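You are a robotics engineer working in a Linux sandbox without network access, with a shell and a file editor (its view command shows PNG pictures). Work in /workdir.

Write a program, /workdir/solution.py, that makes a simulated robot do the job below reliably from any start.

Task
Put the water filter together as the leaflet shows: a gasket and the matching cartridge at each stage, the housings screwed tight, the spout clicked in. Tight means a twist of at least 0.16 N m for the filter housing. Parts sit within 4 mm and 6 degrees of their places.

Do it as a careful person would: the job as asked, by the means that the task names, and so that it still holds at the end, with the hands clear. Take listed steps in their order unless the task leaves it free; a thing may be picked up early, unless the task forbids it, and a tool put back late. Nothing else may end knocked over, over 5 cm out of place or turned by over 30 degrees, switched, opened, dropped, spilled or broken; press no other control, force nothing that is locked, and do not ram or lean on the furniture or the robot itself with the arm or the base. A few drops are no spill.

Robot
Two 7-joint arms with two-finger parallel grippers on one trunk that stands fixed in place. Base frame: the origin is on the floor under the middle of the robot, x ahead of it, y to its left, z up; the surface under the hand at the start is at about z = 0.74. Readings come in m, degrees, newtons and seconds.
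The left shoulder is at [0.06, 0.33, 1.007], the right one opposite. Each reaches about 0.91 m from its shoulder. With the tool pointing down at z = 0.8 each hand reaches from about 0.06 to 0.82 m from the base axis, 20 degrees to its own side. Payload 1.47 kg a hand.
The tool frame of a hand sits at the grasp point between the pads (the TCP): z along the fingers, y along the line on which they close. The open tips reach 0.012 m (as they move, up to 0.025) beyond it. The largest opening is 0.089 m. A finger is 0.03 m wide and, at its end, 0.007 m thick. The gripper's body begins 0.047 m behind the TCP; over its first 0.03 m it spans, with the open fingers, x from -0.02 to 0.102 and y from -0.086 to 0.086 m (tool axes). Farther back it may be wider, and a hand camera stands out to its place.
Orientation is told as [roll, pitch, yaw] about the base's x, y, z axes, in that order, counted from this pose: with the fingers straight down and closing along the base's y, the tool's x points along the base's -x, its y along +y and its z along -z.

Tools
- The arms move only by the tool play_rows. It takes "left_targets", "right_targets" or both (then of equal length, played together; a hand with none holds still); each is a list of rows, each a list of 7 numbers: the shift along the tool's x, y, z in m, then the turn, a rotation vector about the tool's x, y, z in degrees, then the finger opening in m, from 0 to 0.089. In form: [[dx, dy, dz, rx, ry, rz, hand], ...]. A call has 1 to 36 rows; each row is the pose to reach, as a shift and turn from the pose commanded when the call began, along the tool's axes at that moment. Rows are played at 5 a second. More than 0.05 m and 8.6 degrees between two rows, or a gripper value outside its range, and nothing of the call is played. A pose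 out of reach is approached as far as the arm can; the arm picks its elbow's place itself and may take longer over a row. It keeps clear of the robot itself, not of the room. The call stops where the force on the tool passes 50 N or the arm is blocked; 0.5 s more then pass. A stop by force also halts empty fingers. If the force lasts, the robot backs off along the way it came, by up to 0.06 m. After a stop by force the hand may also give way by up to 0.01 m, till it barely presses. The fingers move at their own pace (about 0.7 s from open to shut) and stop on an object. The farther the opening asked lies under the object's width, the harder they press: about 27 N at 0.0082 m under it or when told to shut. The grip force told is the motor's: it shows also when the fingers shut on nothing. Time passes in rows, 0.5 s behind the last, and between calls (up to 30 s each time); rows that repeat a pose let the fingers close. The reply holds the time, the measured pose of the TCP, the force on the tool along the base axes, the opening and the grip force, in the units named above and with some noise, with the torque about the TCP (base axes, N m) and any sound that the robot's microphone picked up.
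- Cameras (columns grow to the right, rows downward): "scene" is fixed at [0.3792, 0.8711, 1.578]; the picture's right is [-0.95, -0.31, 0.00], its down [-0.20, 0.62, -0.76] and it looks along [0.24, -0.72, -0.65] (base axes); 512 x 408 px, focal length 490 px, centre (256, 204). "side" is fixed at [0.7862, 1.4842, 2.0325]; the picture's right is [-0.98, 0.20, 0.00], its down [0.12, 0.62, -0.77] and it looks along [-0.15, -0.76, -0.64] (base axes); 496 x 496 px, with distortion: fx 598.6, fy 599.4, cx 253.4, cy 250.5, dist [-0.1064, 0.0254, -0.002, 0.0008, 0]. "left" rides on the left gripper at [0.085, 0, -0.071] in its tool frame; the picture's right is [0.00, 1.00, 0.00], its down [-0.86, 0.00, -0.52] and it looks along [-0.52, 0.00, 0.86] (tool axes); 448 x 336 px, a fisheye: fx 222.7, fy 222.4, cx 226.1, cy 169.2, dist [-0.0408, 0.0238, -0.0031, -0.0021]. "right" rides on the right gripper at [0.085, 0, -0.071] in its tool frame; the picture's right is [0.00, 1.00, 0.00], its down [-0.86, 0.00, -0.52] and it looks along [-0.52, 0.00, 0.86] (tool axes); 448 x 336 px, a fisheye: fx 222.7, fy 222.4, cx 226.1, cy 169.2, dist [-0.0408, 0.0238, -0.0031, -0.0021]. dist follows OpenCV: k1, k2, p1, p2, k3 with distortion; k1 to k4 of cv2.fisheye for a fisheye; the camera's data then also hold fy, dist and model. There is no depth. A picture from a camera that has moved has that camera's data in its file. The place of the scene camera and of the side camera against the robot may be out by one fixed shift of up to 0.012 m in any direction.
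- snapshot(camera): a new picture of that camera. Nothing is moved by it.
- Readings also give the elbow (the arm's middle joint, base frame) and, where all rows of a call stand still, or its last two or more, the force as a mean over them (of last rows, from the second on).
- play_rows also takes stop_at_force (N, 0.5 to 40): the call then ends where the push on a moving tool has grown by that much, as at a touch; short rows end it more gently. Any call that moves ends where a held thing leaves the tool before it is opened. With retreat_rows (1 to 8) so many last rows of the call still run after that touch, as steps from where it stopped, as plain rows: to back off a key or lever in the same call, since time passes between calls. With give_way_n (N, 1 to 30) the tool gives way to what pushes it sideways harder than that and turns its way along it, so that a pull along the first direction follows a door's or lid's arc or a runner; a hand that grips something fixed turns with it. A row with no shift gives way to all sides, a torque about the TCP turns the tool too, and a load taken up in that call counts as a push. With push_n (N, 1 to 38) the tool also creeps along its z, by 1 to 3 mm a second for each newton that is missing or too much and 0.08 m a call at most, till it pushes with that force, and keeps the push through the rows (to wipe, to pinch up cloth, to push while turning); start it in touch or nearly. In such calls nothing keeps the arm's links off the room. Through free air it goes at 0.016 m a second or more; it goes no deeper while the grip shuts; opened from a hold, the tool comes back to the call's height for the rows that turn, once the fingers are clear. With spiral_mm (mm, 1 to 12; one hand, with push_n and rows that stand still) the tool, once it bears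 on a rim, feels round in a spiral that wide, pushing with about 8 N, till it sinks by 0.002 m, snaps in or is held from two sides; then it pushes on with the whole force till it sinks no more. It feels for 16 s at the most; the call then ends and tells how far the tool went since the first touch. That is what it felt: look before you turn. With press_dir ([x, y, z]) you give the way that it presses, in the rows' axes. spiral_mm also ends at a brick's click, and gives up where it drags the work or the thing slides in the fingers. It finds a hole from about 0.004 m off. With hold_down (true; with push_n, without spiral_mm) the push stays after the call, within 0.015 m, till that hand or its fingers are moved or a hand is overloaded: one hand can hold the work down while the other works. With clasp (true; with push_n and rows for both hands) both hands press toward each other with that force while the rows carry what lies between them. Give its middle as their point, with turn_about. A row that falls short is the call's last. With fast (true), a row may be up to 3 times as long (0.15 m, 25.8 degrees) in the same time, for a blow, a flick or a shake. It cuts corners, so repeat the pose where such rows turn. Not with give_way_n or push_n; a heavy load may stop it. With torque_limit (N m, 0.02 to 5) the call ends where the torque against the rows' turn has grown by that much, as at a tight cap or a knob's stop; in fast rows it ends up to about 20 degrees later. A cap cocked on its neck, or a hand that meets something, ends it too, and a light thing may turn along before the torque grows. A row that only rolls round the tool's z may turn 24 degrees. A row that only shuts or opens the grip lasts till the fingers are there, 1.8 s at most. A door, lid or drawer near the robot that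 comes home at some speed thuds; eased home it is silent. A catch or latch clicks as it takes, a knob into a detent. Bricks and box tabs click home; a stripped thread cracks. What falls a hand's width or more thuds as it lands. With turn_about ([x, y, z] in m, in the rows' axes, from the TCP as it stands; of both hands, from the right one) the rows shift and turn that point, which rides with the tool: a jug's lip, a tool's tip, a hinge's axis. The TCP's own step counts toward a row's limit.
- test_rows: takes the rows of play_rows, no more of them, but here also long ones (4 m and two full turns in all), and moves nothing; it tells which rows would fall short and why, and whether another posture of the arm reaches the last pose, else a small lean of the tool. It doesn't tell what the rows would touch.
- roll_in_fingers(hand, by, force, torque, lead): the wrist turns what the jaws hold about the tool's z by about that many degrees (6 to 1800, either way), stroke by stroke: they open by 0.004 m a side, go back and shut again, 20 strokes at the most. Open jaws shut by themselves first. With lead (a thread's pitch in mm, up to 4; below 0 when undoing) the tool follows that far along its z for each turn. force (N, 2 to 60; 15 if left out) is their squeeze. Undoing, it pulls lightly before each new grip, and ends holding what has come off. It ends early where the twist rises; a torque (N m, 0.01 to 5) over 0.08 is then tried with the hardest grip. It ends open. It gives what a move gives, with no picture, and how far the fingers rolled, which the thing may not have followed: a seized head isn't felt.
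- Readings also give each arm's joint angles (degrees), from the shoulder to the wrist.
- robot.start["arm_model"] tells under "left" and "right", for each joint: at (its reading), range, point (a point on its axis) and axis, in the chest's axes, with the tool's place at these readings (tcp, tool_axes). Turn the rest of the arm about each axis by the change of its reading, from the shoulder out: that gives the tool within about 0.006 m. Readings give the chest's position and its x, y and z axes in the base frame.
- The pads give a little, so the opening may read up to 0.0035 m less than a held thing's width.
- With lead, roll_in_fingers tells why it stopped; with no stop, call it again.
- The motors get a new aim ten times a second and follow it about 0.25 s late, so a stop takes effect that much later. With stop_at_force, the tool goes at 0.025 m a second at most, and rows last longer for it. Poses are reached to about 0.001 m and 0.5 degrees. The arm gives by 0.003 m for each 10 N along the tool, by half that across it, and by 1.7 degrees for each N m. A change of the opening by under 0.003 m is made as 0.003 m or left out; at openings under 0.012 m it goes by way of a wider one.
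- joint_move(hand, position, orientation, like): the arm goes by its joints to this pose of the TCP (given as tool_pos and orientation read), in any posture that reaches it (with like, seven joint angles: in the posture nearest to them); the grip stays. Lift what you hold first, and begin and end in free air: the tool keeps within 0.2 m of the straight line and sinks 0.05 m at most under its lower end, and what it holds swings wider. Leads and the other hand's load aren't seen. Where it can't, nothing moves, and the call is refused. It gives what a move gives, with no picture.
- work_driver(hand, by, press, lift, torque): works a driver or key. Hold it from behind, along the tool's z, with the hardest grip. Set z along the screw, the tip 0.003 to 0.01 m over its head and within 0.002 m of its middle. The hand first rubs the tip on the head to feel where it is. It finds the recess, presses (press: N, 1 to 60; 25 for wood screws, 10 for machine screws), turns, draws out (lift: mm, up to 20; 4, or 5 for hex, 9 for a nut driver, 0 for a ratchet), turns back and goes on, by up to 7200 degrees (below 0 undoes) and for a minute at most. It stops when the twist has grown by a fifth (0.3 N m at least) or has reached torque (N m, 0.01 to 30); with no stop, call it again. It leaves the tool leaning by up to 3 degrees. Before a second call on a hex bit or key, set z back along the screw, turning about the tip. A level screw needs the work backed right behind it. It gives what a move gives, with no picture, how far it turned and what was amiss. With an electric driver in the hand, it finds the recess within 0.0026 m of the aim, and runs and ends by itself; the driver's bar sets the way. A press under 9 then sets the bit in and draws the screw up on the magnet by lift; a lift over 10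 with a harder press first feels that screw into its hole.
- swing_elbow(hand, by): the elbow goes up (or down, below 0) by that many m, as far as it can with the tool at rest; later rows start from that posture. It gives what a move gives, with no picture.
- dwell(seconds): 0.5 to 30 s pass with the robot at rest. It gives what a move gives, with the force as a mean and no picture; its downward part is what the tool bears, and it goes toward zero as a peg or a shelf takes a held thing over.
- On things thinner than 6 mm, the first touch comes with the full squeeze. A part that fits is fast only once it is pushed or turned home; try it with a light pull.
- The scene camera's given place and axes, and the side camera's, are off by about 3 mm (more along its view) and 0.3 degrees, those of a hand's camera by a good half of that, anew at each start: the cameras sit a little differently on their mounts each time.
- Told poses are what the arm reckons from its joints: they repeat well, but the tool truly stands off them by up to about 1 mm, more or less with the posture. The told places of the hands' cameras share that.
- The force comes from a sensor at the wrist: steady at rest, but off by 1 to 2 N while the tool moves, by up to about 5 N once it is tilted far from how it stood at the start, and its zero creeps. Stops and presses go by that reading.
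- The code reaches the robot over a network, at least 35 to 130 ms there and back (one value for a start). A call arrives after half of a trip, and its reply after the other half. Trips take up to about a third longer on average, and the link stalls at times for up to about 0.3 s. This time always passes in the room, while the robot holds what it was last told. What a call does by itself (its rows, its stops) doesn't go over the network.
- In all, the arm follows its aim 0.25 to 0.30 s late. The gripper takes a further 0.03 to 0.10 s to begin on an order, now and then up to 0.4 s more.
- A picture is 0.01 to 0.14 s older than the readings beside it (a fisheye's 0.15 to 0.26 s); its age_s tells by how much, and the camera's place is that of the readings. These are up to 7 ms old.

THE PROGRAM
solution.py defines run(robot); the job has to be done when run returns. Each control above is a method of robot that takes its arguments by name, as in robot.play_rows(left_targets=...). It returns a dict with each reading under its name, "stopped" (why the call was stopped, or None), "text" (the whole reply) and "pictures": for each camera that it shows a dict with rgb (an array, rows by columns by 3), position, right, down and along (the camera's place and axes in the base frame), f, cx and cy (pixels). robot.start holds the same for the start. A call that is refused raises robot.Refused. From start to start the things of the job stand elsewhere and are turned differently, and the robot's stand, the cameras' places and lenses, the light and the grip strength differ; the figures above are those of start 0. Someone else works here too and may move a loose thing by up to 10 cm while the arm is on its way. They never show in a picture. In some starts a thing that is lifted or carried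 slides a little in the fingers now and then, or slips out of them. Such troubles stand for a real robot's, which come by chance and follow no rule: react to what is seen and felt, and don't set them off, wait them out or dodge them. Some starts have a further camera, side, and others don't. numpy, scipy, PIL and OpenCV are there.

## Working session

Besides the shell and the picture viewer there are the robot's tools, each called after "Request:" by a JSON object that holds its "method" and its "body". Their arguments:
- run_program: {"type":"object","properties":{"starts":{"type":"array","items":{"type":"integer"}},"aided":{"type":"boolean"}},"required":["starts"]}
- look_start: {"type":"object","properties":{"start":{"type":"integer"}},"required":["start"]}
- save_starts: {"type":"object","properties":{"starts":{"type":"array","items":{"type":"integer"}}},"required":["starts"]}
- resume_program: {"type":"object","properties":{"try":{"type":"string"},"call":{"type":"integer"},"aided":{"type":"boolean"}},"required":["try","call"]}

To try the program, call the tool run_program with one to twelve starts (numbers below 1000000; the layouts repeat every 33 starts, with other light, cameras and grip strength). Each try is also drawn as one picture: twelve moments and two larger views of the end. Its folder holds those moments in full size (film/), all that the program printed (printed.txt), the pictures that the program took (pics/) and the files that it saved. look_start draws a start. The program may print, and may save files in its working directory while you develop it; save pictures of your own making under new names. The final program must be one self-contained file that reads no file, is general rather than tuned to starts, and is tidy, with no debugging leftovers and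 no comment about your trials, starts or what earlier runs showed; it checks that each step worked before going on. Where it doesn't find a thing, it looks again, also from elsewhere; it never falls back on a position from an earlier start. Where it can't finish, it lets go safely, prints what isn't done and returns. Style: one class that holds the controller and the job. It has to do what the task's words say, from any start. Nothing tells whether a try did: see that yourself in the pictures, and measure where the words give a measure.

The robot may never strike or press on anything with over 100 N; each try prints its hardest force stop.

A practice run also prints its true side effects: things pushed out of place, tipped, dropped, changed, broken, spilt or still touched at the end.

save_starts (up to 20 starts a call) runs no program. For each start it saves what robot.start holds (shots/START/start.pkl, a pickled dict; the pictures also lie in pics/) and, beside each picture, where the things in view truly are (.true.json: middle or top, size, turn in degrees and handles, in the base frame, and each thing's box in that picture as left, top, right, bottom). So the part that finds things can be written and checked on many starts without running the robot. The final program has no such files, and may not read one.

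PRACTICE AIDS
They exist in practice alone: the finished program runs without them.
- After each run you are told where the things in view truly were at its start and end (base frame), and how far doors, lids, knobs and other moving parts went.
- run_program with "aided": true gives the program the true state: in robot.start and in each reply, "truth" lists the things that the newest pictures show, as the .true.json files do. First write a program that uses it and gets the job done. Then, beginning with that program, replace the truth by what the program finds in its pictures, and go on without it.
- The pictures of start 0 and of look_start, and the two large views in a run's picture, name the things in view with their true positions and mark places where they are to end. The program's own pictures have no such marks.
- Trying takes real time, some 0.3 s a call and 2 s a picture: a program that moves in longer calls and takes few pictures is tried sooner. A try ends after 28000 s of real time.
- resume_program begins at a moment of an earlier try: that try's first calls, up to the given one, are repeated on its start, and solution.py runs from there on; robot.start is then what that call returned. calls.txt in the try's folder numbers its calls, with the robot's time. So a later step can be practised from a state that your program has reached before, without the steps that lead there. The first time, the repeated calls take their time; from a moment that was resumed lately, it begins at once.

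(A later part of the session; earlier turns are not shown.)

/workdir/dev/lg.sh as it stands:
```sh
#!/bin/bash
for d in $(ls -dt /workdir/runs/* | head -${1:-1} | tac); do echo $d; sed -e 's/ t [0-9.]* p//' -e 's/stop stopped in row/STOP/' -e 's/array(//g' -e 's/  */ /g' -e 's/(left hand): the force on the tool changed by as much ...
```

Request:
{"method": "run_program", "body": {"starts": [0,6], "aided": true}}

```text
start 0: the program ran to its end; ended at 160 s after 103 calls; force stops 0; side effects: none; picture: runs/011_start0/film.png
truly, at the start (base frame, m): rubber gasket middle [0.667, 0.41, 0.755], turned -85.0 degrees; sediment cartridge middle [0.775, 0.302, 0.791], turned 160.0 degrees; rubber gasket middle [0.675, 0.322, 0.755], turned -85.0 degrees; carbon cartridge middle [0.767, 0.243, 0.791], turned -85.0 degrees; rubber gasket middle [0.684, 0.235, 0.755], turned -85.0 degrees; mineral cartridge middle [0.756, 0.437, 0.791], turned -18.0 degrees; filter housing middle [0.745, -0.277, 0.804], turned -84.0 degrees; filter housing middle [0.754, -0.364, 0.804], turned -84.0 degrees; filter housing middle [0.689, -0.474, 0.804], turned -34.0 degrees; gooseneck spout middle [0.64, -0.332, 0.837], turned -84.0 degrees; filter base middle [0.645, -0.012, 0.772], turned -90.0 degrees; parts tray middle [0.724, -0.367, 0.759], turned -84.0 degrees
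truly, at the end (base frame, m): rubber gasket middle [0.641, -0.08, 0.775], turned -144.0 degrees; sediment cartridge middle [0.642, 0.096, 0.835], turned 161.0 degrees; rubber gasket middle [0.641, 0.009, 0.775], turned -85.0 degrees; carbon cartridge middle [0.641, 0.008, 0.835], turned -90.0 degrees; rubber gasket middle [0.641, 0.096, 0.775], turned -85.0 degrees; mineral cartridge middle [0.74, -0.061, 0.758], turned 133.0 degrees; filter housing middle [0.745, -0.277, 0.804], turned -84.0 degrees; filter housing middle [0.754, -0.364, 0.804], turned -84.0 degrees; filter housing middle [0.689, -0.474, 0.804], turned -34.0 degrees; gooseneck spout middle [0.64, -0.332, 0.837], turned -84.0 degrees; filter base middle [0.641, -0.021, 0.772], turned -90.0 degrees; leaflet middle [0.949, 0.036, 0.873], turned -94.0 degrees; parts tray middle [0.724, -0.367, 0.759], turned -84.0 degrees; parts tray middle [0.717, 0.326, 0.746], turned -85.0 degrees

start 6: the program ran to its end; ended at 142 s after 102 calls; force stops 0; side effects: none; picture: runs/011_start6/film.png
truly, at the start (base frame, m): rubber gasket middle [0.688, 0.406, 0.755], turned -92.0 degrees; sediment cartridge middle [0.769, 0.316, 0.791], turned -92.0 degrees; rubber gasket middle [0.685, 0.318, 0.755], turned -92.0 degrees; carbon cartridge middle [0.766, 0.228, 0.791], turned -92.0 degrees; rubber gasket middle [0.682, 0.23, 0.755], turned -92.0 degrees; mineral cartridge middle [0.772, 0.404, 0.791], turned -92.0 degrees; filter housing middle [0.76, -0.264, 0.804], turned -96.0 degrees; filter housing middle [0.769, -0.361, 0.804], turned -74.0 degrees; filter housing middle [0.743, -0.44, 0.804], turned -96.0 degrees; gooseneck spout middle [0.646, -0.298, 0.837], turned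 -95.0 degrees; filter base middle [0.645, -0.012, 0.772], turned -90.0 degrees
truly, at the end (base frame, m): rubber gasket middle [0.645, -0.071, 0.783], turned -144.0 degrees; sediment cartridge middle [0.645, 0.106, 0.835], turned -92.0 degrees; rubber gasket middle [0.646, 0.018, 0.775], turned -138.0 degrees; carbon cartridge middle [0.645, 0.018, 0.835], turned -92.0 degrees; rubber gasket middle [0.644, 0.107, 0.775], turned -92.0 degrees; mineral cartridge middle [0.646, -0.069, 0.835], turned -92.0 degrees; filter housing middle [0.76, -0.264, 0.804], turned -96.0 degrees; filter housing middle [0.769, -0.361, 0.804], turned -74.0 degrees; filter housing middle [0.743, -0.44, 0.804], turned -96.0 degrees; gooseneck spout middle [0.646, -0.298, 0.837], turned -95.0 degrees; filter base middle [0.645, -0.012, 0.772], turned -90.0 degrees; leaflet middle [0.954, -0.047, 0.873], turned -95.0 degrees; parts tray middle [0.722, -0.349, 0.759], turned -96.0 degrees; parts tray middle [0.727, 0.317, 0.746], turned -92.0 degrees
```

```bash
cd /workdir; dev/lg.sh 2 400 | sed -e 's/ T \[[^]]*\]//'
```

```text
/workdir/runs/011_start6
grip l [0.6822, 0.2303, 0.7735] [0.0, 0.0, -2.0] F [0.1, -0.2, 3.0] gap 0.0328 2.8 stop 
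([-0.0002, -0.0003, -0.0185]), ([0.682, 0.23, 0.755], -92.0, 0))
([ 0.0001, -0.0008, -0.0189]), ([0.644, 0.106, 0.826], -92.0, 0))
z [ 0.0002 -0.001 -0.0186] l [0.6438, 0.107, 0.8296] [0.1, 0.1, -2.0] F [-0.2, -0.1, 0.1] gap 0.0328 1.9 stop 
z [-0.0001 0.0001 -0.0178] l [0.6441, 0.1069, 0.8218] [0.1, 0.1, -2.0] F [0.3, 0.3, 0.1] gap 0.0463 27.3 stop 
z [-0.0003 -0.0009 -0.0162] l [0.6443, 0.1069, 0.8162] [0.1, 0.1, -2.0] F [-0.2, 0.0, 0.3] gap 0.0536 28.6 stop 
z [-0.0005 0. -0.0163] l [0.6445, 0.107, 0.8123] [0.0, 0.1, -2.0] F [-0.4, 0.0, 0.0] gap 0.0549 27.9 stop 
z [-0.0002 0. -0.0159] l [0.6442, 0.107, 0.8089] [0.1, 0.1, -2.0] F [-0.2, -0.2, 0.3] gap 0.0549 27.7 stop 
z [-0.0004 0. -0.0157] l [0.6444, 0.107, 0.8057] [0.1, 0.1, -2.0] F [0.0, 0.1, -0.1] gap 0.0549 27.6 stop 
z [-0.0003 -0.0002 -0.0155] l [0.6443, 0.1072, 0.8025] [0.1, 0.1, -2.0] F [-0.1, 0.1, 0.3] gap 0.0549 28.0 stop 
z [-0.0003 -0.0001 -0.0156] l [0.6443, 0.1071, 0.7996] [0.0, 0.1, -2.0] F [-0.2, 0.1, 0.2] gap 0.0549 28.1 stop 
([-0.0003, -0.0001, -0.0156]), ([0.644, 0.107, 0.784], -92.0, 0))
up ([ 0.0004, 0.0003, -0.0657]), ([0.644, 0.107, 0.775], -92.0, 0))
grip l [0.6857, 0.3177, 0.7727] [0.1, 0.0, -2.0] F [1.3, -0.8, 2.3] gap 0.0333 2.6 stop 
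([-0.0007, -0.0007, -0.0177]), ([0.685, 0.317, 0.755], -92.0, 0))
([-0.0009, -0.0006, -0.0183]), ([0.641, 0.018, 0.827], -138.0, 0))
z [-0.0006 0.0002 -0.0187] l [0.6416, 0.0178, 0.8297] [0.0, 0.0, -48.2] F [-0.3, 0.1, 0.3] gap 0.0328 2.1 stop 
z [-0.0005 0.0003 -0.0167] l [0.6415, 0.0177, 0.8217] [0.0, 0.1, -48.2] F [0.2, 0.0, 0.1] gap 0.0473 29.8 stop 
z [-0.0005 -0.0002 -0.0159] l [0.6415, 0.0182, 0.8159] [0.0, 0.0, -48.2] F [0.0, -0.3, 0.2] gap 0.0533 28.7 stop 
z [-0.0005 -0.0001 -0.0153] l [0.6415, 0.0181, 0.8123] [0.0, 0.0, -48.2] F [-0.3, -0.3, 0.1] gap 0.0549 27.8 stop 
z [-0.0006 -0.0004 -0.016 ] l [0.6416, 0.0184, 0.809] [0.0, 0.0, -48.2] F [0.0, 0.1, 0.2] gap 0.0549 27.9 stop 
z [-0.0004 -0.0002 -0.0158] l [0.6414, 0.0182, 0.8058] [0.0, 0.0, -48.2] F [0.0, 0.1, 0.3] gap 0.0549 28.5 stop 
z [-0.0004 -0.0003 -0.0155] l [0.6414, 0.0183, 0.8045] [0.0, 0.1, -48.2] F [-0.5, 0.2, 0.6] gap 0.0549 27.6 STOP 1 force
([-0.0004, -0.0003, -0.0155]), ([0.641, 0.018, 0.789], -138.0, 0))
up ([ 0.0004, 0. , -0.0605]), ([0.642, 0.018, 0.783], -137.0, 17))
grip l [0.6881, 0.4061, 0.7727] [0.1, 0.0, -2.1] F [0.9, 0.2, 2.6] gap 0.0333 2.4 stop 
([-0.0001, -0.0001, -0.0177]), ([0.688, 0.406, 0.755], -92.0, 0))
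([-0.0006, 0.0003, -0.0173]), ([0.645, -0.073, 0.828], -144.0, 0))
z [-0.0003 0. -0.0173] l [0.6453, -0.073, 0.8303] [0.0, 0.2, -54.5] F [-0.1, 0.0, 0.4] gap 0.0328 1.9 stop 
z [-0.0002 -0.0006 -0.0169] l [0.6442, -0.0734, 0.8209] [0.0, 0.2, -54.5] F [-0.1, -0.1, 0.2] gap 0.0481 29.5 stop 
z [-0.0006 -0.0005 -0.0162] l [0.6446, -0.0735, 0.8162] [0.1, 0.2, -54.5] F [-0.1, -0.2, 0.1] gap 0.0541 28.3 stop 
z [ 0.0002 -0.0005 -0.0162] l [0.6448, -0.0735, 0.8122] [0.1, 0.1, -54.5] F [-0.3, -0.1, 0.3] gap 0.0549 28.1 stop 
z [ 0.0002 -0.0002 -0.016 ] l [0.6448, -0.0738, 0.809] [0.1, 0.1, -54.5] F [-0.1, -0.3, 0.1] gap 0.0549 27.9 stop 
z [ 0.0002 -0.0003 -0.0157] l [0.6448, -0.0737, 0.8057] [0.1, 0.2, -54.5] F [-0.1, -0.1, 0.5] gap 0.0549 27.3 stop 
z [-0.0001 -0.0001 -0.0155] l [0.6451, -0.0739, 0.8045] [0.1, 0.2, -54.5] F [0.3, -0.2, 0.7] gap 0.0549 28.0 STOP 1 force
([-0.0001, -0.0001, -0.0155]), ([0.645, -0.074, 0.789], -145.0, 0))
up ([ 0.0002, 0.0006, -0.0601]), ([0.645, -0.073, 0.784], -146.0, 18))
grip l [0.769, 0.3162, 0.8347] [0.2, -14.9, 13.8] F [0.0, 0.1, 0.3] gap 0.0377 28.5 stop 
([-0.0004, -0.0006, -0.0437]), ([0.768, 0.316, 0.9], -92.0, 0))
([-0.0007, -0.0001, -0.043 ]), ([0.643, 0.107, 0.876], -92.0, 0))
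z ([ 0.0002, -0.0006, -0.0429]), ([0.645, 0.106, 0.835], -92.0, 0)) l [0.6448, 0.1066, 0.8779] [0.1, -14.9, 13.8] F [-0.1, -0.1, 0.8] gap 0.0377 27.7 STOP 15 force
up ([ 0.001 , -0.0008, -0.1035]), ([0.645, 0.106, 0.835], -92.0, 0)) [([0.645, -0.012, 0.772], -90.0, 0)]
grip l [0.7665, 0.2283, 0.834] [-0.1, -15.0, 6.8] F [-0.1, 0.4, 0.1] gap 0.0369 28.1 stop 
([-0.0001, -0.0005, -0.0425]), ([0.766, 0.228, 0.901], -92.0, 0))
([-0.0007, -0.0007, -0.0423]), ([0.641, 0.017, 0.877], -89.0, 0))
z ([ 0.0009, -0.0001, -0.0432]), ([0.643, 0.018, 0.835], -88.0, 3)) l [0.6421, 0.0181, 0.8782] [-0.1, -15.1, 6.8] F [0.9, 0.0, 0.8] gap 0.0359 27.6 STOP 14 force
up ([ 0.0034, 0.0003, -0.1028]), ([0.645, 0.018, 0.835], -87.0, 0)) [([0.645, -0.012, 0.772], -90.0, 0)]
grip l [0.7721, 0.4042, 0.8338] [0.0, -15.2, 21.1] F [-0.3, -0.2, 0.5] gap 0.038 28.6 stop 
([ 0. , -0.0011, -0.042 ]), ([0.772, 0.403, 0.902], -92.0, 0))
([ 0.0026, 0.0011, -0.0422]), ([0.648, -0.072, 0.878], -92.0, 8))
z ([ 0.0021, 0.0003, -0.0416]), ([0.647, -0.073, 0.854], -92.0, 8)) l [0.6449, -0.0733, 0.8956] [0.0, -15.2, 21.1] F [-0.2, 0.1, 0.4] gap 0.038 28.1 STOP 6 force
spiral ([ 0.0012, 0.0003, -0.0414]), ([0.643, -0.071, 0.836], -92.0, 4)) l [0.6418, -0.0713, 0.8774] [0.3, -15.5, 20.8] F [-0.2, 0.3, -0.2] gap 0.038 27.6 STOP 6 (left hand): it sank and bears again, or is held from two sides; the comm ['the left tool went since the first touch: [-0.0031, 0.0021, -0.018]']
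up ([ 0.0043, 0.0025, -0.1027]), ([0.646, -0.069, 0.835], -92.0, 0)) [([0.645, -0.012, 0.772], -90.0, 0)]
/workdir/runs/011_start0
grip l [0.6841, 0.2353, 0.7725] [0.1, 0.0, 5.2] F [0.7, 0.0, 1.8] gap 0.0328 2.2 stop 
([-0.0001, -0.0003, -0.0175]), ([0.684, 0.235, 0.755], -85.0, 0))
([-0.0008, -0.0002, -0.018 ]), ([0.644, 0.106, 0.827], -85.0, 0))
z [-0.0005 0.0007 -0.0172] l [0.6445, 0.1053, 0.8302] [0.1, 0.1, 5.2] F [-0.1, 0.0, -0.2] gap 0.0328 2.1 stop 
z [-0.0002 0.0001 -0.0164] l [0.6452, 0.1059, 0.8214] [0.1, 0.1, 5.2] F [0.2, 0.2, -0.4] gap 0.0464 24.9 stop 
z [-0.0003 0.0001 -0.0163] l [0.6453, 0.1059, 0.8163] [0.1, 0.1, 5.2] F [0.2, -0.2, -0.3] gap 0.0524 27.6 stop 
z [-0.0001 0.0001 -0.0157] l [0.6451, 0.1059, 0.8117] [0.1, 0.1, 5.2] F [0.1, -0.4, -0.4] gap 0.0548 26.8 stop 
z [ 0. 0.0001 -0.0157] l [0.645, 0.1059, 0.8087] [0.1, 0.1, 5.2] F [0.1, -0.5, -0.3] gap 0.0548 27.1 stop 
z [-0.0001 0.0001 -0.0153] l [0.6451, 0.1059, 0.8063] [0.1, 0.1, 5.2] F [-0.2, -0.2, -0.5] gap 0.0548 27.0 stop 
z [-0.0001 0.0001 -0.0162] l [0.6451, 0.1059, 0.8032] [0.1, 0.1, 5.2] F [0.2, -0.1, -0.4] gap 0.0548 26.7 stop 
z [-0.0003 0.0002 -0.016 ] l [0.6453, 0.1058, 0.8] [0.1, 0.1, 5.2] F [-0.1, 0.2, 0.0] gap 0.0548 26.8 stop 
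([-0.0003, 0.0002, -0.016 ]), ([0.645, 0.106, 0.784], -85.0, 0))
up ([ 0.0003, 0.0003, -0.0648]), ([0.645, 0.106, 0.775], -85.0, 0))
grip l [0.6754, 0.3222, 0.7724] [0.1, 0.0, 5.2] F [1.3, 0.2, 2.4] gap 0.0332 2.0 stop 
([-0.0004, -0.0002, -0.0174]), ([0.675, 0.322, 0.755], -85.0, 0))
([ 0. , 0.0005, -0.0169]), ([0.647, 0.019, 0.828], -85.0, 0))
z [ 0.0003 -0.0002 -0.0176] l [0.6467, 0.0182, 0.8306] [0.1, 0.1, 5.2] F [-0.1, -0.1, -0.4] gap 0.0328 2.1 stop 
z [ 0. 0. -0.0172] l [0.647, 0.018, 0.8222] [0.2, 0.2, 5.2] F [0.1, -0.4, 0.0] gap 0.0372 6.4 stop 
z [ 0.0008 -0.0002 -0.0161] l [0.6472, 0.0182, 0.8161] [0.1, 0.1, 5.2] F [0.2, 0.1, -0.1] gap 0.0532 27.5 stop 
z [ 0. -0.0001 -0.016 ] l [0.647, 0.0181, 0.812] [0.1, 0.1, 5.2] F [0.3, 0.0, 0.1] gap 0.0548 27.0 stop 
z [ 0.001 0. -0.016] l [0.647, 0.018, 0.809] [0.1, 0.1, 5.2] F [0.0, -0.2, -0.5] gap 0.0548 27.1 stop 
z [ 0.0007 -0.0002 -0.016 ] l [0.6473, 0.0182, 0.806] [0.1, 0.1, 5.2] F [0.2, 0.0, -0.2] gap 0.0548 26.9 stop 
z [ 0.0008 0. -0.0161] l [0.6472, 0.018, 0.8041] [0.1, 0.2, 5.2] F [-0.2, 0.2, -0.1] gap 0.0548 26.5 STOP 1 force
([ 0.0008, 0. , -0.0161]), ([0.648, 0.018, 0.788], -85.0, 0))
up ([ 0. , -0.0002, -0.0612]), ([0.647, 0.018, 0.783], -84.0, 16))
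grip l [0.6676, 0.4102, 0.7724] [0.0, 0.0, 4.9] F [1.8, 0.2, 2.4] gap 0.0332 2.8 stop 
([-0.0006, -0.0002, -0.0174]), ([0.667, 0.41, 0.755], -85.0, 0))
([-0.0007, -0.0002, -0.0183]), ([0.645, -0.068, 0.828], -144.0, 0))
z [ 0.0001 0.0002 -0.0178] l [0.6449, -0.0682, 0.8298] [0.0, 0.0, -54.2] F [0.0, 0.2, -0.5] gap 0.0332 1.5 stop 
z [-0.0002 0.0004 -0.0182] l [0.6452, -0.0684, 0.8222] [0.0, -0.1, -54.2] F [-0.1, 0.3, 0.4] gap 0.0392 12.1 stop 
z [ 0.0004 -0.0001 -0.0163] l [0.6446, -0.0679, 0.8163] [0.0, -0.1, -54.2] F [0.3, 0.0, -0.1] gap 0.0532 27.8 stop 
z [ 0.0004 0.0003 -0.0159] l [0.6446, -0.0683, 0.8119] [0.0, -0.1, -54.2] F [0.3, -0.2, 0.2] gap 0.0548 27.0 stop 
z [ 0.0004 0.0005 -0.0158] l [0.6446, -0.0685, 0.8088] [0.0, -0.1, -54.2] F [0.8, 0.3, -0.7] gap 0.0548 26.4 stop 
z [ 0.0002 0.0003 -0.0156] l [0.6448, -0.0683, 0.8056] [0.0, -0.1, -54.2] F [0.1, -0.1, 0.0] gap 0.0548 26.7 stop 
z [ 0.0002 0.0005 -0.0165] l [0.6448, -0.0685, 0.8035] [-0.1, -0.2, -54.2] F [0.5, -1.7, 0.2] gap 0.0548 27.0 stop 
z [-0.0001 -0.0001 -0.0161] l [0.6451, -0.0689, 0.8031] [-0.1, -0.1, -54.2] F [0.2, -0.8, 0.4] gap 0.0548 27.2 STOP 1 force
([-0.0001, -0.0001, -0.0161]), ([0.645, -0.069, 0.787], -144.0, 0))
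up ([-0.0001, -0.0031, -0.0684]), ([0.645, -0.071, 0.775], -144.0, 0))
grip l [0.7748, 0.3018, 0.8339] [0.0, -14.9, 12.6] F [0.3, -0.6, 0.4] gap 0.0372 26.4 stop 
([-0.0002, 0.0003, -0.0425]), ([0.775, 0.302, 0.901], 160.0, 0))
([ 0.0001, -0.0001, -0.0428]), ([0.646, 0.106, 0.877], 160.0, 0))
z ([-0.0003, -0.0002, -0.0418]), ([0.645, 0.106, 0.835], 160.0, 0)) l [0.6453, 0.1062, 0.8768] [0.0, -14.9, 12.6] F [0.5, -0.6, 0.3] gap 0.0372 27.3 STOP 15 force
up ([-0.0003, -0.0009, -0.1012]), ([0.645, 0.106, 0.835], 160.0, 0)) [([0.645, -0.012, 0.772], -90.0, 0)]
grip l [0.7668, 0.2434, 0.8349] [-0.1, -14.9, 8.0] F [0.3, -0.4, 0.6] gap 0.0352 27.1 stop 
([ 0.0009, 0.0001, -0.0435]), ([0.768, 0.244, 0.9], -83.0, 0))
([ 0.0003, -0.0002, -0.0431]), ([0.647, 0.018, 0.877], -83.0, 0))
z ([ 0.0002, 0. , -0.0428]), ([0.647, 0.018, 0.85], -83.0, 0)) l [0.6468, 0.018, 0.8928] [-0.1, -14.7, 8.0] F [-0.4, 0.0, -0.1] gap 0.0352 26.9 STOP 7 force
spiral ([-0.0002, 0.0004, -0.0409]), ([0.645, 0.017, 0.835], -82.0, 1)) l [0.6452, 0.0166, 0.8759] [0.2, -16.1, 7.4] F [2.2, 3.7, 6.0] gap 0.0352 27.3 stop ['the left tool went since the first touch: [-0.0014, -0.0013, -0.002]']
up ([ 0.0044, 0.0052, -0.0947]), ([0.645, 0.018, 0.835], -83.0, 0)) [([0.645, -0.012, 0.772], -90.0, 0)]
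grip l [0.7556, 0.4374, 0.8348] [0.2, -14.9, 23.6] F [0.7, 0.2, 0.3] gap 0.0352 27.0 stop 
([-0.0005, -0.0003, -0.0434]), ([0.755, 0.436, 0.899], -21.0, 0))
([ 0.0018, -0.0001, -0.0426]), ([0.647, -0.068, 0.877], -22.0, 11))
z ([ 0.0038, 0.0024, -0.0428]), ([0.65, -0.063, 0.839], -22.0, 11)) l [0.6462, -0.0654, 0.8818] [0.3, -15.3, 23.9] F [1.7, 1.9, -1.5] gap 0.0352 27.0 STOP 12 force
up ([ 0.0948, 0.0068, -0.1844]), ([0.74, -0.061, 0.758], 133.0, 90)) [([0.641, -0.021, 0.772], -90.0, 0)]
```

```bash
cd /workdir; ls; ls dev runs view; cat dev/lib0.py; cat dev/cam.py dev/common.py dev/up.py dev/lg.sh
```

```text
dev
pics
runs
shots
solution.py
start0
view
dev:
cam.py
common.py
exp1.py
exp2.py
exp3.py
exp4.py
exp5.py
exp6.py
exp7.py
lg.sh
lib0.py
mont.py
up.py

runs:
003_start0
004_start0
005_start0
006_start0
006_start1
007_start0
008_start0
008_start6
009_start0
009_start6
010_start0
010_start17
011_start0
011_start6

view:
scene_a.png
scene_b.png
scene_c.png
v1.png
v2.png
v3.png
import numpy as np, cv2, pickle
from scipy.spatial.transform import Rotation as Rot
import builtins
def print(*a):
    with open('log.txt','a') as f: builtins.print(*a,file=f)
R0=np.diag([-1.,1.,-1.])
def rpy2R(o): return Rot.from_euler('xyz',o,degrees=True).as_matrix()@R0
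def R2rpy(R): return Rot.from_matrix(R@R0).as_euler('xyz',degrees=True)
def yawR(y,p=0): return rpy2R([0,p,y])
class Ctl:
    def __init__(s,robot):
        s.r=robot; s.last=robot.start; s.grip={h:min(0.089,robot.start[h+'_finger_gap']+0.0002) for h in('left','right')}; s.n=0; s.log=[]
        s.cmd={h:s.pose(h) for h in ('left','right')}
    def pose(s,h): return np.array(s.last[h+'_tool_pos']),rpy2R(s.last[h+'_orientation'])
    def take(s,r,tag=''):
        s.last={**s.last,**r}
        return r
    def sync(s,h): s.cmd[h]=s.pose(h)
    def show(s,h,tag=''):
        r=s.last
        extra=[l for l in r['text'].split('\n') if not l.startswith(('left','right','chest','time_s'))]
        print(tag,h[0],'t',r['time_s'],'p',r[h+'_tool_pos'],r[h+'_orientation'],'F',r[h+'_wrist_force'],'T',r[h+'_ft_torque'],'gap',r[h+'_finger_gap'],r[h+'_finger_force'],'stop',(r['stopped'] or '')[:90],[e for e in extra if e!=r['stopped']] or '')
    def move(s,h,p=None,R=None,grip=None,step=0.04,astep=8,hold=0,**kw):
        if R is None: R=s.cmd[h][1]
        if p is None: p=s.cmd[h][0]
        if grip is not None: s.grip[h]=grip
        while True:
            p0,Ra=s.cmd[h]
            d=Ra.T@(np.array(p)-p0); rv=Rot.from_matrix(Ra.T@R).as_rotvec(degrees=True)
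            n=int(max(1,np.ceil(np.linalg.norm(d)/step),np.ceil(np.linalg.norm(rv)/astep)))
            rows=[[*(d*k/n),*(rv*k/n),s.grip[h]] for k in range(1,n+1)]
            rows=[[float(x) for x in r] for r in rows+[rows[-1]]*hold]
            use=rows[:36]
            r=s.take(s.r.play_rows(**{h+'_targets':use},**kw))
            s.cmd[h]=(p0+Ra@np.array(use[-1][:3]),Ra@Rot.from_rotvec(use[-1][3:6],degrees=True).as_matrix())
            if r['stopped'] or 'push_n' in kw or 'give_way_n' in kw: s.sync(h)
            if len(rows)<=36 or r['stopped']: return r
    def fine(s,h,p,R=None,tol=0.0002,n=3):
        p=np.array(p,float)
        if R is None: R=s.cmd[h][1]
        s.move(h,p,R,hold=1)
        for _ in range(n):
            pm,Rm=s.pose(h)
            if np.linalg.norm(pm-p)<tol and Rot.from_matrix(Rm.T@R).magnitude()<0.003: break
            s.move(h,s.cmd[h][0]+p-pm,R@Rm.T@s.cmd[h][1],hold=1)
        s.cmd[h]=(p,R)
    def rel(s,h,d,**kw): return s.move(h,s.cmd[h][0]+np.array(d),**kw)
    def snap(s,cam,name):
        r=s.r.snapshot(camera=cam); p=r['pictures'][cam]
        pickle.dump({'pic':p,'state':{k:v for k,v in s.last.items() if k not in('pictures','arm_model')},'truth':r.get('truth')},open(name+'.pkl','wb'))
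        s.last['truth']=r.get('truth')
        return p
    def tr(s,name): 
        return [(t['centre'],t['yaw'],t['tilt']) for t in (s.last.get('truth') or []) if name in t['name']]
    SH={'left':np.array([0.06,0.33]),'right':np.array([0.06,-0.33])}
    def az(s,h,p): d=np.array(p[:2])-s.SH[h]; return np.degrees(np.arctan2(d[1],d[0]))
    def jm(s,h,p,yaw,pitch=0):
        psi=(yaw-s.az(h,p))%360; sg=1 if h=='left' else -1
        like=[-sg*s.az(h,p),25,0,90,0,65,sg*(psi-180)]
        r=s.take(s.r.joint_move(hand=h,position=[float(x) for x in p],orientation=[0,float(pitch),float((yaw+180)%360-180)],like=[float(x) for x in like])); s.cmd[h]=(np.array(p,float),yawR(yaw,pitch)); return r
    def near(s,h,name):
        p=s.pose(h)[0]; L=s.tr(name)
        if not L: return None
        g=min(L,key=lambda t:np.linalg.norm(np.array(t[0])-p)); return np.round(np.array(g[0])-p,4),g
    def resync(s,h):
        s.cmd[h]=s.pose(h)
    def seq(s,h,steps,**kw):
        """steps: list of (world offset, grip)"""
        p0,Ra=s.cmd[h]
        rows=[[*map(float,Ra.T@np.array(d,float)),0.,0.,0.,float(g)] for d,g in steps]
        r=s.take(s.r.play_rows(**{h+'_targets':rows},**kw)); s.grip[h]=steps[-1][1]; s.cmd[h]=(p0+np.array(steps[-1][0]),Ra)
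        if r['stopped']: s.sync(h)
        return r
import numpy as np, cv2, pickle
class Cam:
    def __init__(s,p):
        s.rgb=p['rgb']; s.o=np.array(p['position'],float); s.R=np.array([p['right'],p['down'],p['along']],float)
        s.fx=p['f']; s.fy=p.get('fy',p['f']); s.cx=p['cx']; s.cy=p['cy']; s.model=p.get('model','pinhole'); s.k=np.array(p.get('dist',[0]*5),float)
    def proj(s,P):
        P=np.asarray(P,float); q=(P-s.o)@s.R.T; x,y,z=q[...,0],q[...,1],q[...,2]
        if s.model=='fisheye':
            r=np.hypot(x,y)+1e-12; t=np.arctan2(r,z); t2=t*t; k=s.k
            d=t*(1+t2*(k[0]+t2*(k[1]+t2*(k[2]+t2*k[3]))))/r; u,v=x*d,y*d
        else:
            a,b=x/z,y/z; r2=a*a+b*b; k=s.k; g=1+r2*(k[0]+r2*(k[1]+r2*k[4]))
            u=a*g+2*k[2]*a*b+k[3]*(r2+2*a*a); v=b*g+k[2]*(r2+2*b*b)+2*k[3]*a*b
        return np.stack([u*s.fx+s.cx,v*s.fy+s.cy],-1)
    def ray(s,uv):
        uv=np.asarray(uv,float); a=(uv[...,0]-s.cx)/s.fx; b=(uv[...,1]-s.cy)/s.fy; k=s.k
        if s.model=='fisheye':
            d=np.hypot(a,b)+1e-12; t=d.copy()
            for _ in range(10):
                t2=t*t; t=d/(1+t2*(k[0]+t2*(k[1]+t2*(k[2]+t2*k[3]))))
            q=np.stack([a/d*np.sin(t),b/d*np.sin(t),np.cos(t)],-1)
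        else:
            x,y=a.copy(),b.copy()
            for _ in range(10):
                r2=x*x+y*y; g=1+r2*(k[0]+r2*(k[1]+r2*k[4]))
                x,y=(a-2*k[2]*x*y-k[3]*(r2+2*x*x))/g,(b-k[2]*(r2+2*y*y)-2*k[3]*x*y)/g
            q=np.stack([x,y,np.ones_like(x)],-1); q/=np.linalg.norm(q,axis=-1,keepdims=True)
        return q@s.R
    def onz(s,uv,z):
        d=s.ray(uv); return s.o+d*((z-s.o[2])/d[...,2])[...,None]
    def plane(s,org,ex,ey,nx,ny,res):
        I,J=np.meshgrid(np.arange(nx),np.arange(ny))
        P=np.array(org)+res*(I[...,None]*np.array(ex)+J[...,None]*np.array(ey))
        m=s.proj(P).astype(np.float32)
        return cv2.remap(s.rgb,m[...,0],m[...,1],cv2.INTER_CUBIC)
def ld(f): return Cam(pickle.load(open(f,'rb'))['pic'])
def tri(obs):
    A=np.zeros((3,3)); b=np.zeros(3)
    for c,uv in obs:
        d=c.ray(np.array(uv,float)); M=np.eye(3)-np.outer(d,d); A+=M; b+=M@c.o
    P=np.linalg.solve(A,b)
    return P,[np.round(c.proj(P)-uv,1) for c,uv in obs]
def ortho(c,x0,x1,y0,y1,z,res=0.00025,grid=0.01):
    """top view: up=+x, left=+y"""
    nx=int((y1-y0)/res); ny=int((x1-x0)/res)
    im=c.plane([x1,y1,z],[0,-1,0],[-1,0,0],nx,ny,res)[:,:,::-1].copy()
    if grid:
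        for y in np.arange(np.ceil(y0/grid)*grid,y1,grid):
            i=int(round((y1-y)/res)); cv2.line(im,(i,0),(i,8),(0,255,0),1); cv2.putText(im,f'{y*1000:.0f}',(i-12,20),0,0.35,(0,90,0),1)
        for x in np.arange(np.ceil(x0/grid)*grid,x1,grid):
            j=int(round((x1-x)/res)); cv2.line(im,(0,j),(8,j),(0,255,0),1); cv2.putText(im,f'{x*1000:.0f}',(10,j+4),0,0.35,(0,90,0),1)
    return im
def front(c,y0,y1,z0,z1,x,res=0.00025,grid=0.01):
    nx=int((y1-y0)/res); ny=int((z1-z0)/res)
    im=c.plane([x,y1,z1],[0,-1,0],[0,0,-1],nx,ny,res)[:,:,::-1].copy()
    if grid:
        for y in np.arange(np.ceil(y0/grid)*grid,y1,grid):
            i=int(round((y1-y)/res)); cv2.line(im,(i,0),(i,8),(0,255,0),1); cv2.putText(im,f'{y*1000:.0f}',(i-12,20),0,0.35,(0,90,0),1)
        for z in np.arange(np.ceil(z0/grid)*grid,z1,grid):
            j=int(round((z1-z)/res)); cv2.line(im,(0,j),(8,j),(0,255,0),1); cv2.putText(im,f'{z*1000:.0f}',(10,j+4),0,0.35,(0,90,0),1)
    return im
import pickle,json,glob
def load(i): return pickle.load(open(f'/workdir/shots/{i}/start.pkl','rb'))
def truth(i):
    th={}
    for f in glob.glob(f'/workdir/shots/{i}/pics/*.true.json'):
        for t in json.load(open(f))['things']:
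            th[(t['name'],tuple(t['centre']))]=t
    return [th[k] for k in sorted(th)]
import sys,pickle,cv2,numpy as np
out=sys.argv[1]; sc=float(sys.argv[2]); nc=int(sys.argv[3]); ims=[]
for f in sys.argv[4:]:
    if f.endswith('.pkl'): im=pickle.load(open(f,'rb'))['pic']['rgb'][:,:,::-1].copy()
    else: im=cv2.imread(f)
    if im.shape[0]==336: im=im[::-1,::-1].copy()
    im=cv2.resize(im,None,fx=sc,fy=sc,interpolation=cv2.INTER_CUBIC)
    cv2.putText(im,f.split('/')[-1][:-4],(5,20),0,0.6,(0,255,255),2)
    ims.append(im)
H=max(i.shape[0] for i in ims); W=max(i.shape[1] for i in ims)
ims=[cv2.copyMakeBorder(i,0,H-i.shape[0],0,W-i.shape[1],0) for i in ims]
while len(ims)%nc: ims.append(np.zeros_like(ims[0]))
cv2.imwrite(out,np.vstack([np.hstack(ims[k:k+nc]) for k in range(0,len(ims),nc)]))
#!/bin/bash
for d in $(ls -dt /workdir/runs/* | head -${1:-1} | tac); do echo $d; sed -e 's/ t [0-9.]* p//' -e 's/stop stopped in row/STOP/' -e 's/array(//g' -e 's/  */ /g' -e 's/(left hand): the force on the tool changed by as much.*/force/' -e 's/(right hand): the force on the tool changed by as much.*/force/' $d/log.txt | cut -c1-${2:-220}; done
```

```bash
cd /workdir; cat dev/exp6.py; cat shots/0/pics/000_scene.true.json | head -c 6000
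```

```text
def run(robot):
    c=Ctl(robot); h='left'
    near=lambda n='gasket': c.near(h,n)
    by=c.tr('base')[0][0][1]
    G=sorted(c.tr('gasket'),key=lambda t:t[0][1])
    C={n:c.tr(n)[0][0] for n in ('sediment','carbon','mineral')}
    c.move('right',[0.42,-0.36,1.02],yawR(-30))
    offs=((0,0),(0.002,0),(0,0.002)) if abs(G[0][0][1]-0.235)<0.002 else ((-0.001,0.001),(-0.0035,0),(0,-0.0035))
    for i,(g,off,gr) in enumerate(zip(G,offs,(0.032,0.032,0.032))):
        x,y,_=g[0]; yaw=g[1]+90
        c.jm(h,[x-0.03,y,0.90],yaw); c.move(h,[x,y,0.82],grip=0.063); c.move(h,[x,y,0.7715]); c.move(h,grip=gr,hold=3); c.show(h,'grip')
        c.snap(h,'g%d_0'%i); print(near())
        if c.last['left_finger_force']>8: return
        c.rel(h,[0,0,0.07])
        bx,byy=0.645+off[0],by+0.118-0.088*i+off[1]
        y2=yaw if c.last['left_joint angles'][6]<0 else c.az(h,[bx,byy])-20
        c.move(h,[bx,byy,0.845],yawR(y2)); c.snap(h,'g%d_2'%i);print(near())
        for z in (0.83,0.822,0.816,0.812,0.809,0.806,0.803,0.80):
            r=c.move(h,[bx,byy,z],stop_at_force=4); c.show(h,'z %s'%near()[0])
            if r['stopped']: break
        c.snap(h,'g%d_3'%i);print(near())
        c.move(h,grip=0.062,hold=3);  c.rel(h,[0,0,0.04]); c.snap(h,'g%d_5'%i); print('up',near())
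        c.rel(h,[0,0,0.05])
    for i,n in enumerate(C):
        x,y,_=C[n]; yaw=c.az(h,C[n])+15; off=offs[i]
        c.jm(h,[x-0.05,y,0.93],yaw,-15); c.move(h,[x,y,0.88],grip=0.045); c.move(h,[x,y,0.834]); c.move(h,grip=0.02,hold=3); c.show(h,'grip')
        c.rel(h,[0,0,0.11]); print(near(n))
        bx,byy=0.645+off[0],by+0.118-0.088*i+off[1]
        c.move(h,[bx,byy,0.92]); c.snap(h,'c%d_2'%i); print(near(n))
        c.move(h,[bx,byy,0.90])
        r=c.move(h,[bx,byy,0.87],stop_at_force=4,step=0.002); c.show(h,'z %s'%(near(n),)); c.snap(h,'c%d_3'%i)
        if c.pose(h)[0][2]>0.885:
            d=c.cmd[h][1].T@np.array([0,0,-1.])
            r=c.move(h,hold=5,push_n=8,spiral_mm=5,press_dir=[float(v) for v in d]); c.show(h,'spiral %s'%(near(n),))
        c.move(h,grip=0.05,hold=2); c.rel(h,[0,0,0.06]); c.snap(h,'c%d_5'%i); print('up',near(n),c.tr('base'))
{"time_s": 0.0, "things": [{"name": "rubber gasket", "centre": [0.667, 0.41, 0.755], "size": [0.055, 0.055, 0.004], "yaw": -85.0, "tilt": 0, "foot_top_z": [0.753, 0.757], "box": [176, 339, 206, 366]}, {"name": "sediment cartridge", "centre": [0.775, 0.302, 0.791], "size": [0.035, 0.035, 0.095], "yaw": 160.0, "tilt": 0, "foot_top_z": [0.744, 0.839], "box": [150, 261, 175, 305]}, {"name": "rubber gasket", "centre": [0.675, 0.322, 0.755], "size": [0.055, 0.055, 0.004], "yaw": -85.0, "tilt": 0, "foot_top_z": [0.753, 0.757], "box": [191, 303, 219, 327]}, {"name": "carbon cartridge", "centre": [0.767, 0.243, 0.791], "size": [0.035, 0.035, 0.095], "yaw": -85.0, "tilt": 0, "foot_top_z": [0.744, 0.839], "box": [167, 242, 189, 285]}, {"name": "rubber gasket", "centre": [0.684, 0.235, 0.755], "size": [0.055, 0.055, 0.004], "yaw": -85.0, "tilt": 0, "foot_top_z": [0.753, 0.757], "box": [204, 272, 230, 293]}, {"name": "mineral cartridge",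 "centre": [0.756, 0.437, 0.791], "size": [0.035, 0.035, 0.095], "yaw": -18.0, "tilt": 0, "foot_top_z": [0.744, 0.839], "box": [124, 316, 153, 363]}, {"name": "filter housing", "centre": [0.745, -0.277, 0.804], "size": [0.058, 0.058, 0.121], "yaw": -84.0, "tilt": 0, "foot_top_z": [0.744, 0.865], "box": [251, 112, 272, 158]}, {"name": "filter housing", "centre": [0.754, -0.364, 0.804], "size": [0.058, 0.058, 0.121], "yaw": -84.0, "tilt": 0, "foot_top_z": [0.744, 0.865], "box": [258, 97, 278, 142]}, {"name": "filter housing", "centre": [0.689, -0.474, 0.804], "size": [0.058, 0.058, 0.121], "yaw": -34.0, "tilt": 0, "foot_top_z": [0.744, 0.865], "box": [288, 84, 308, 127]}, {"name": "gooseneck spout", "centre": [0.64, -0.332, 0.837], "size": [0.018, 0.074, 0.187], "yaw": -84.0, "tilt": 2, "foot_top_z": [0.743, 0.932], "box": [288, 92, 318, 140]}, {"name": "filter base", "centre": [0.645, -0.012, 0.772], "size": [0.325, 0.09, 0.065], "yaw": -90.0, "tilt": 0, "foot_top_z": [0.74, 0.805], "box": [228, 168, 301, 266]}, {"name": "parts tray", "centre": [0.724, -0.367, 0.759], "size": [0.27, 0.17, 0.038], "yaw": -84.0, "tilt": 0, "foot_top_z": [0.74, 0.778], "box": [240, 111, 310, 167]}]}
```

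View /workdir/start0/pics/000_scene.png

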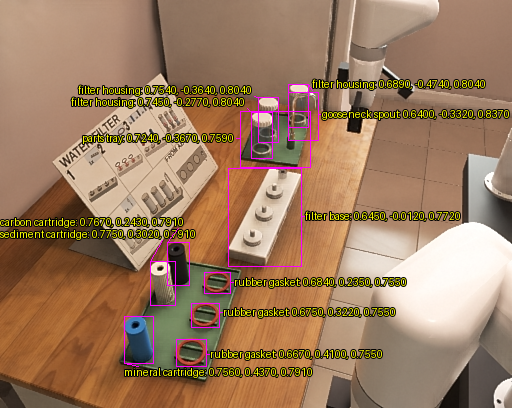

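```bash
cd /workdir; ls runs/003_start0 runs/011_start0; python dev/up.py view/v1.png 1.5 3 runs/003_start0/a{0,1,2,3,4,5}.pkl; python dev/up.py view/v2.png 1.5 3 runs/003_start0/a{6,7,8,9}.pkl runs/003_start0/b{0,1}.pkl; cat dev/exp7.py
```

```text
runs/003_start0:
a0.pkl
a1.pkl
a2.pkl
a3.pkl
a4.pkl
a5.pkl
a6.pkl
a7.pkl
a8.pkl
a9.pkl
b0.pkl
b1.pkl
b2.pkl
calls.txt
film
film.png
pics
printed.txt
s0.pkl
solution.py

runs/011_start0:
c0_2.pkl
c0_3.pkl
c0_5.pkl
c1_2.pkl
c1_3.pkl
c1_5.pkl
c2_2.pkl
c2_3.pkl
c2_5.pkl
calls.txt
film
film.png
g0_0.pkl
g0_2.pkl
g0_3.pkl
g0_5.pkl
g1_0.pkl
g1_2.pkl
g1_3.pkl
g1_5.pkl
g2_0.pkl
g2_2.pkl
g2_3.pkl
g2_5.pkl
log.txt
pics
printed.txt
solution.py
def run(robot):
    c=Ctl(robot); h='left'
    near=lambda n='gasket': c.near(h,n)
    G=sorted(c.tr('gasket'),key=lambda t:t[0][1])
    g=G[0]; x,y,_=g[0]; yaw=g[1]+90
    c.jm(h,[x-0.03,y,0.90],yaw); c.move(h,[x,y,0.80],grip=0.063); c.snap(h,'a')
    for z in (0.7705,0.7725,0.7745):
      for gr in (0.037,0.034,0.032,0.0305):
        c.move(h,[x,y,z],grip=0.063); c.move(h,grip=gr,hold=3); L=c.last
        a=near()[0]*1000; s='z %.4f g %.4f gap %.4f f %.1f Fz %.1f ring %s'%(z,gr,L['left_finger_gap'],L['left_finger_force'],L['left_wrist_force'][2],a)
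        if L['left_finger_force']<8:
            c.rel(h,[0,0,0.012]); s+=' up %s f %.1f'%(near()[0]*1000,c.last['left_finger_force'])
            for k in range(2):
                c.take(robot.dwell(seconds=1.5)); s+=' | %.1f f %.1f'%(near()[0][2]*1000,c.last['left_finger_force'])
            if c.last['left_finger_force']>0.6: c.move(h,[x,y,z+0.001])
            else: c.rel(h,[0,0,0.005])
        print(s)
        c.move(h,grip=0.063,hold=1)
```

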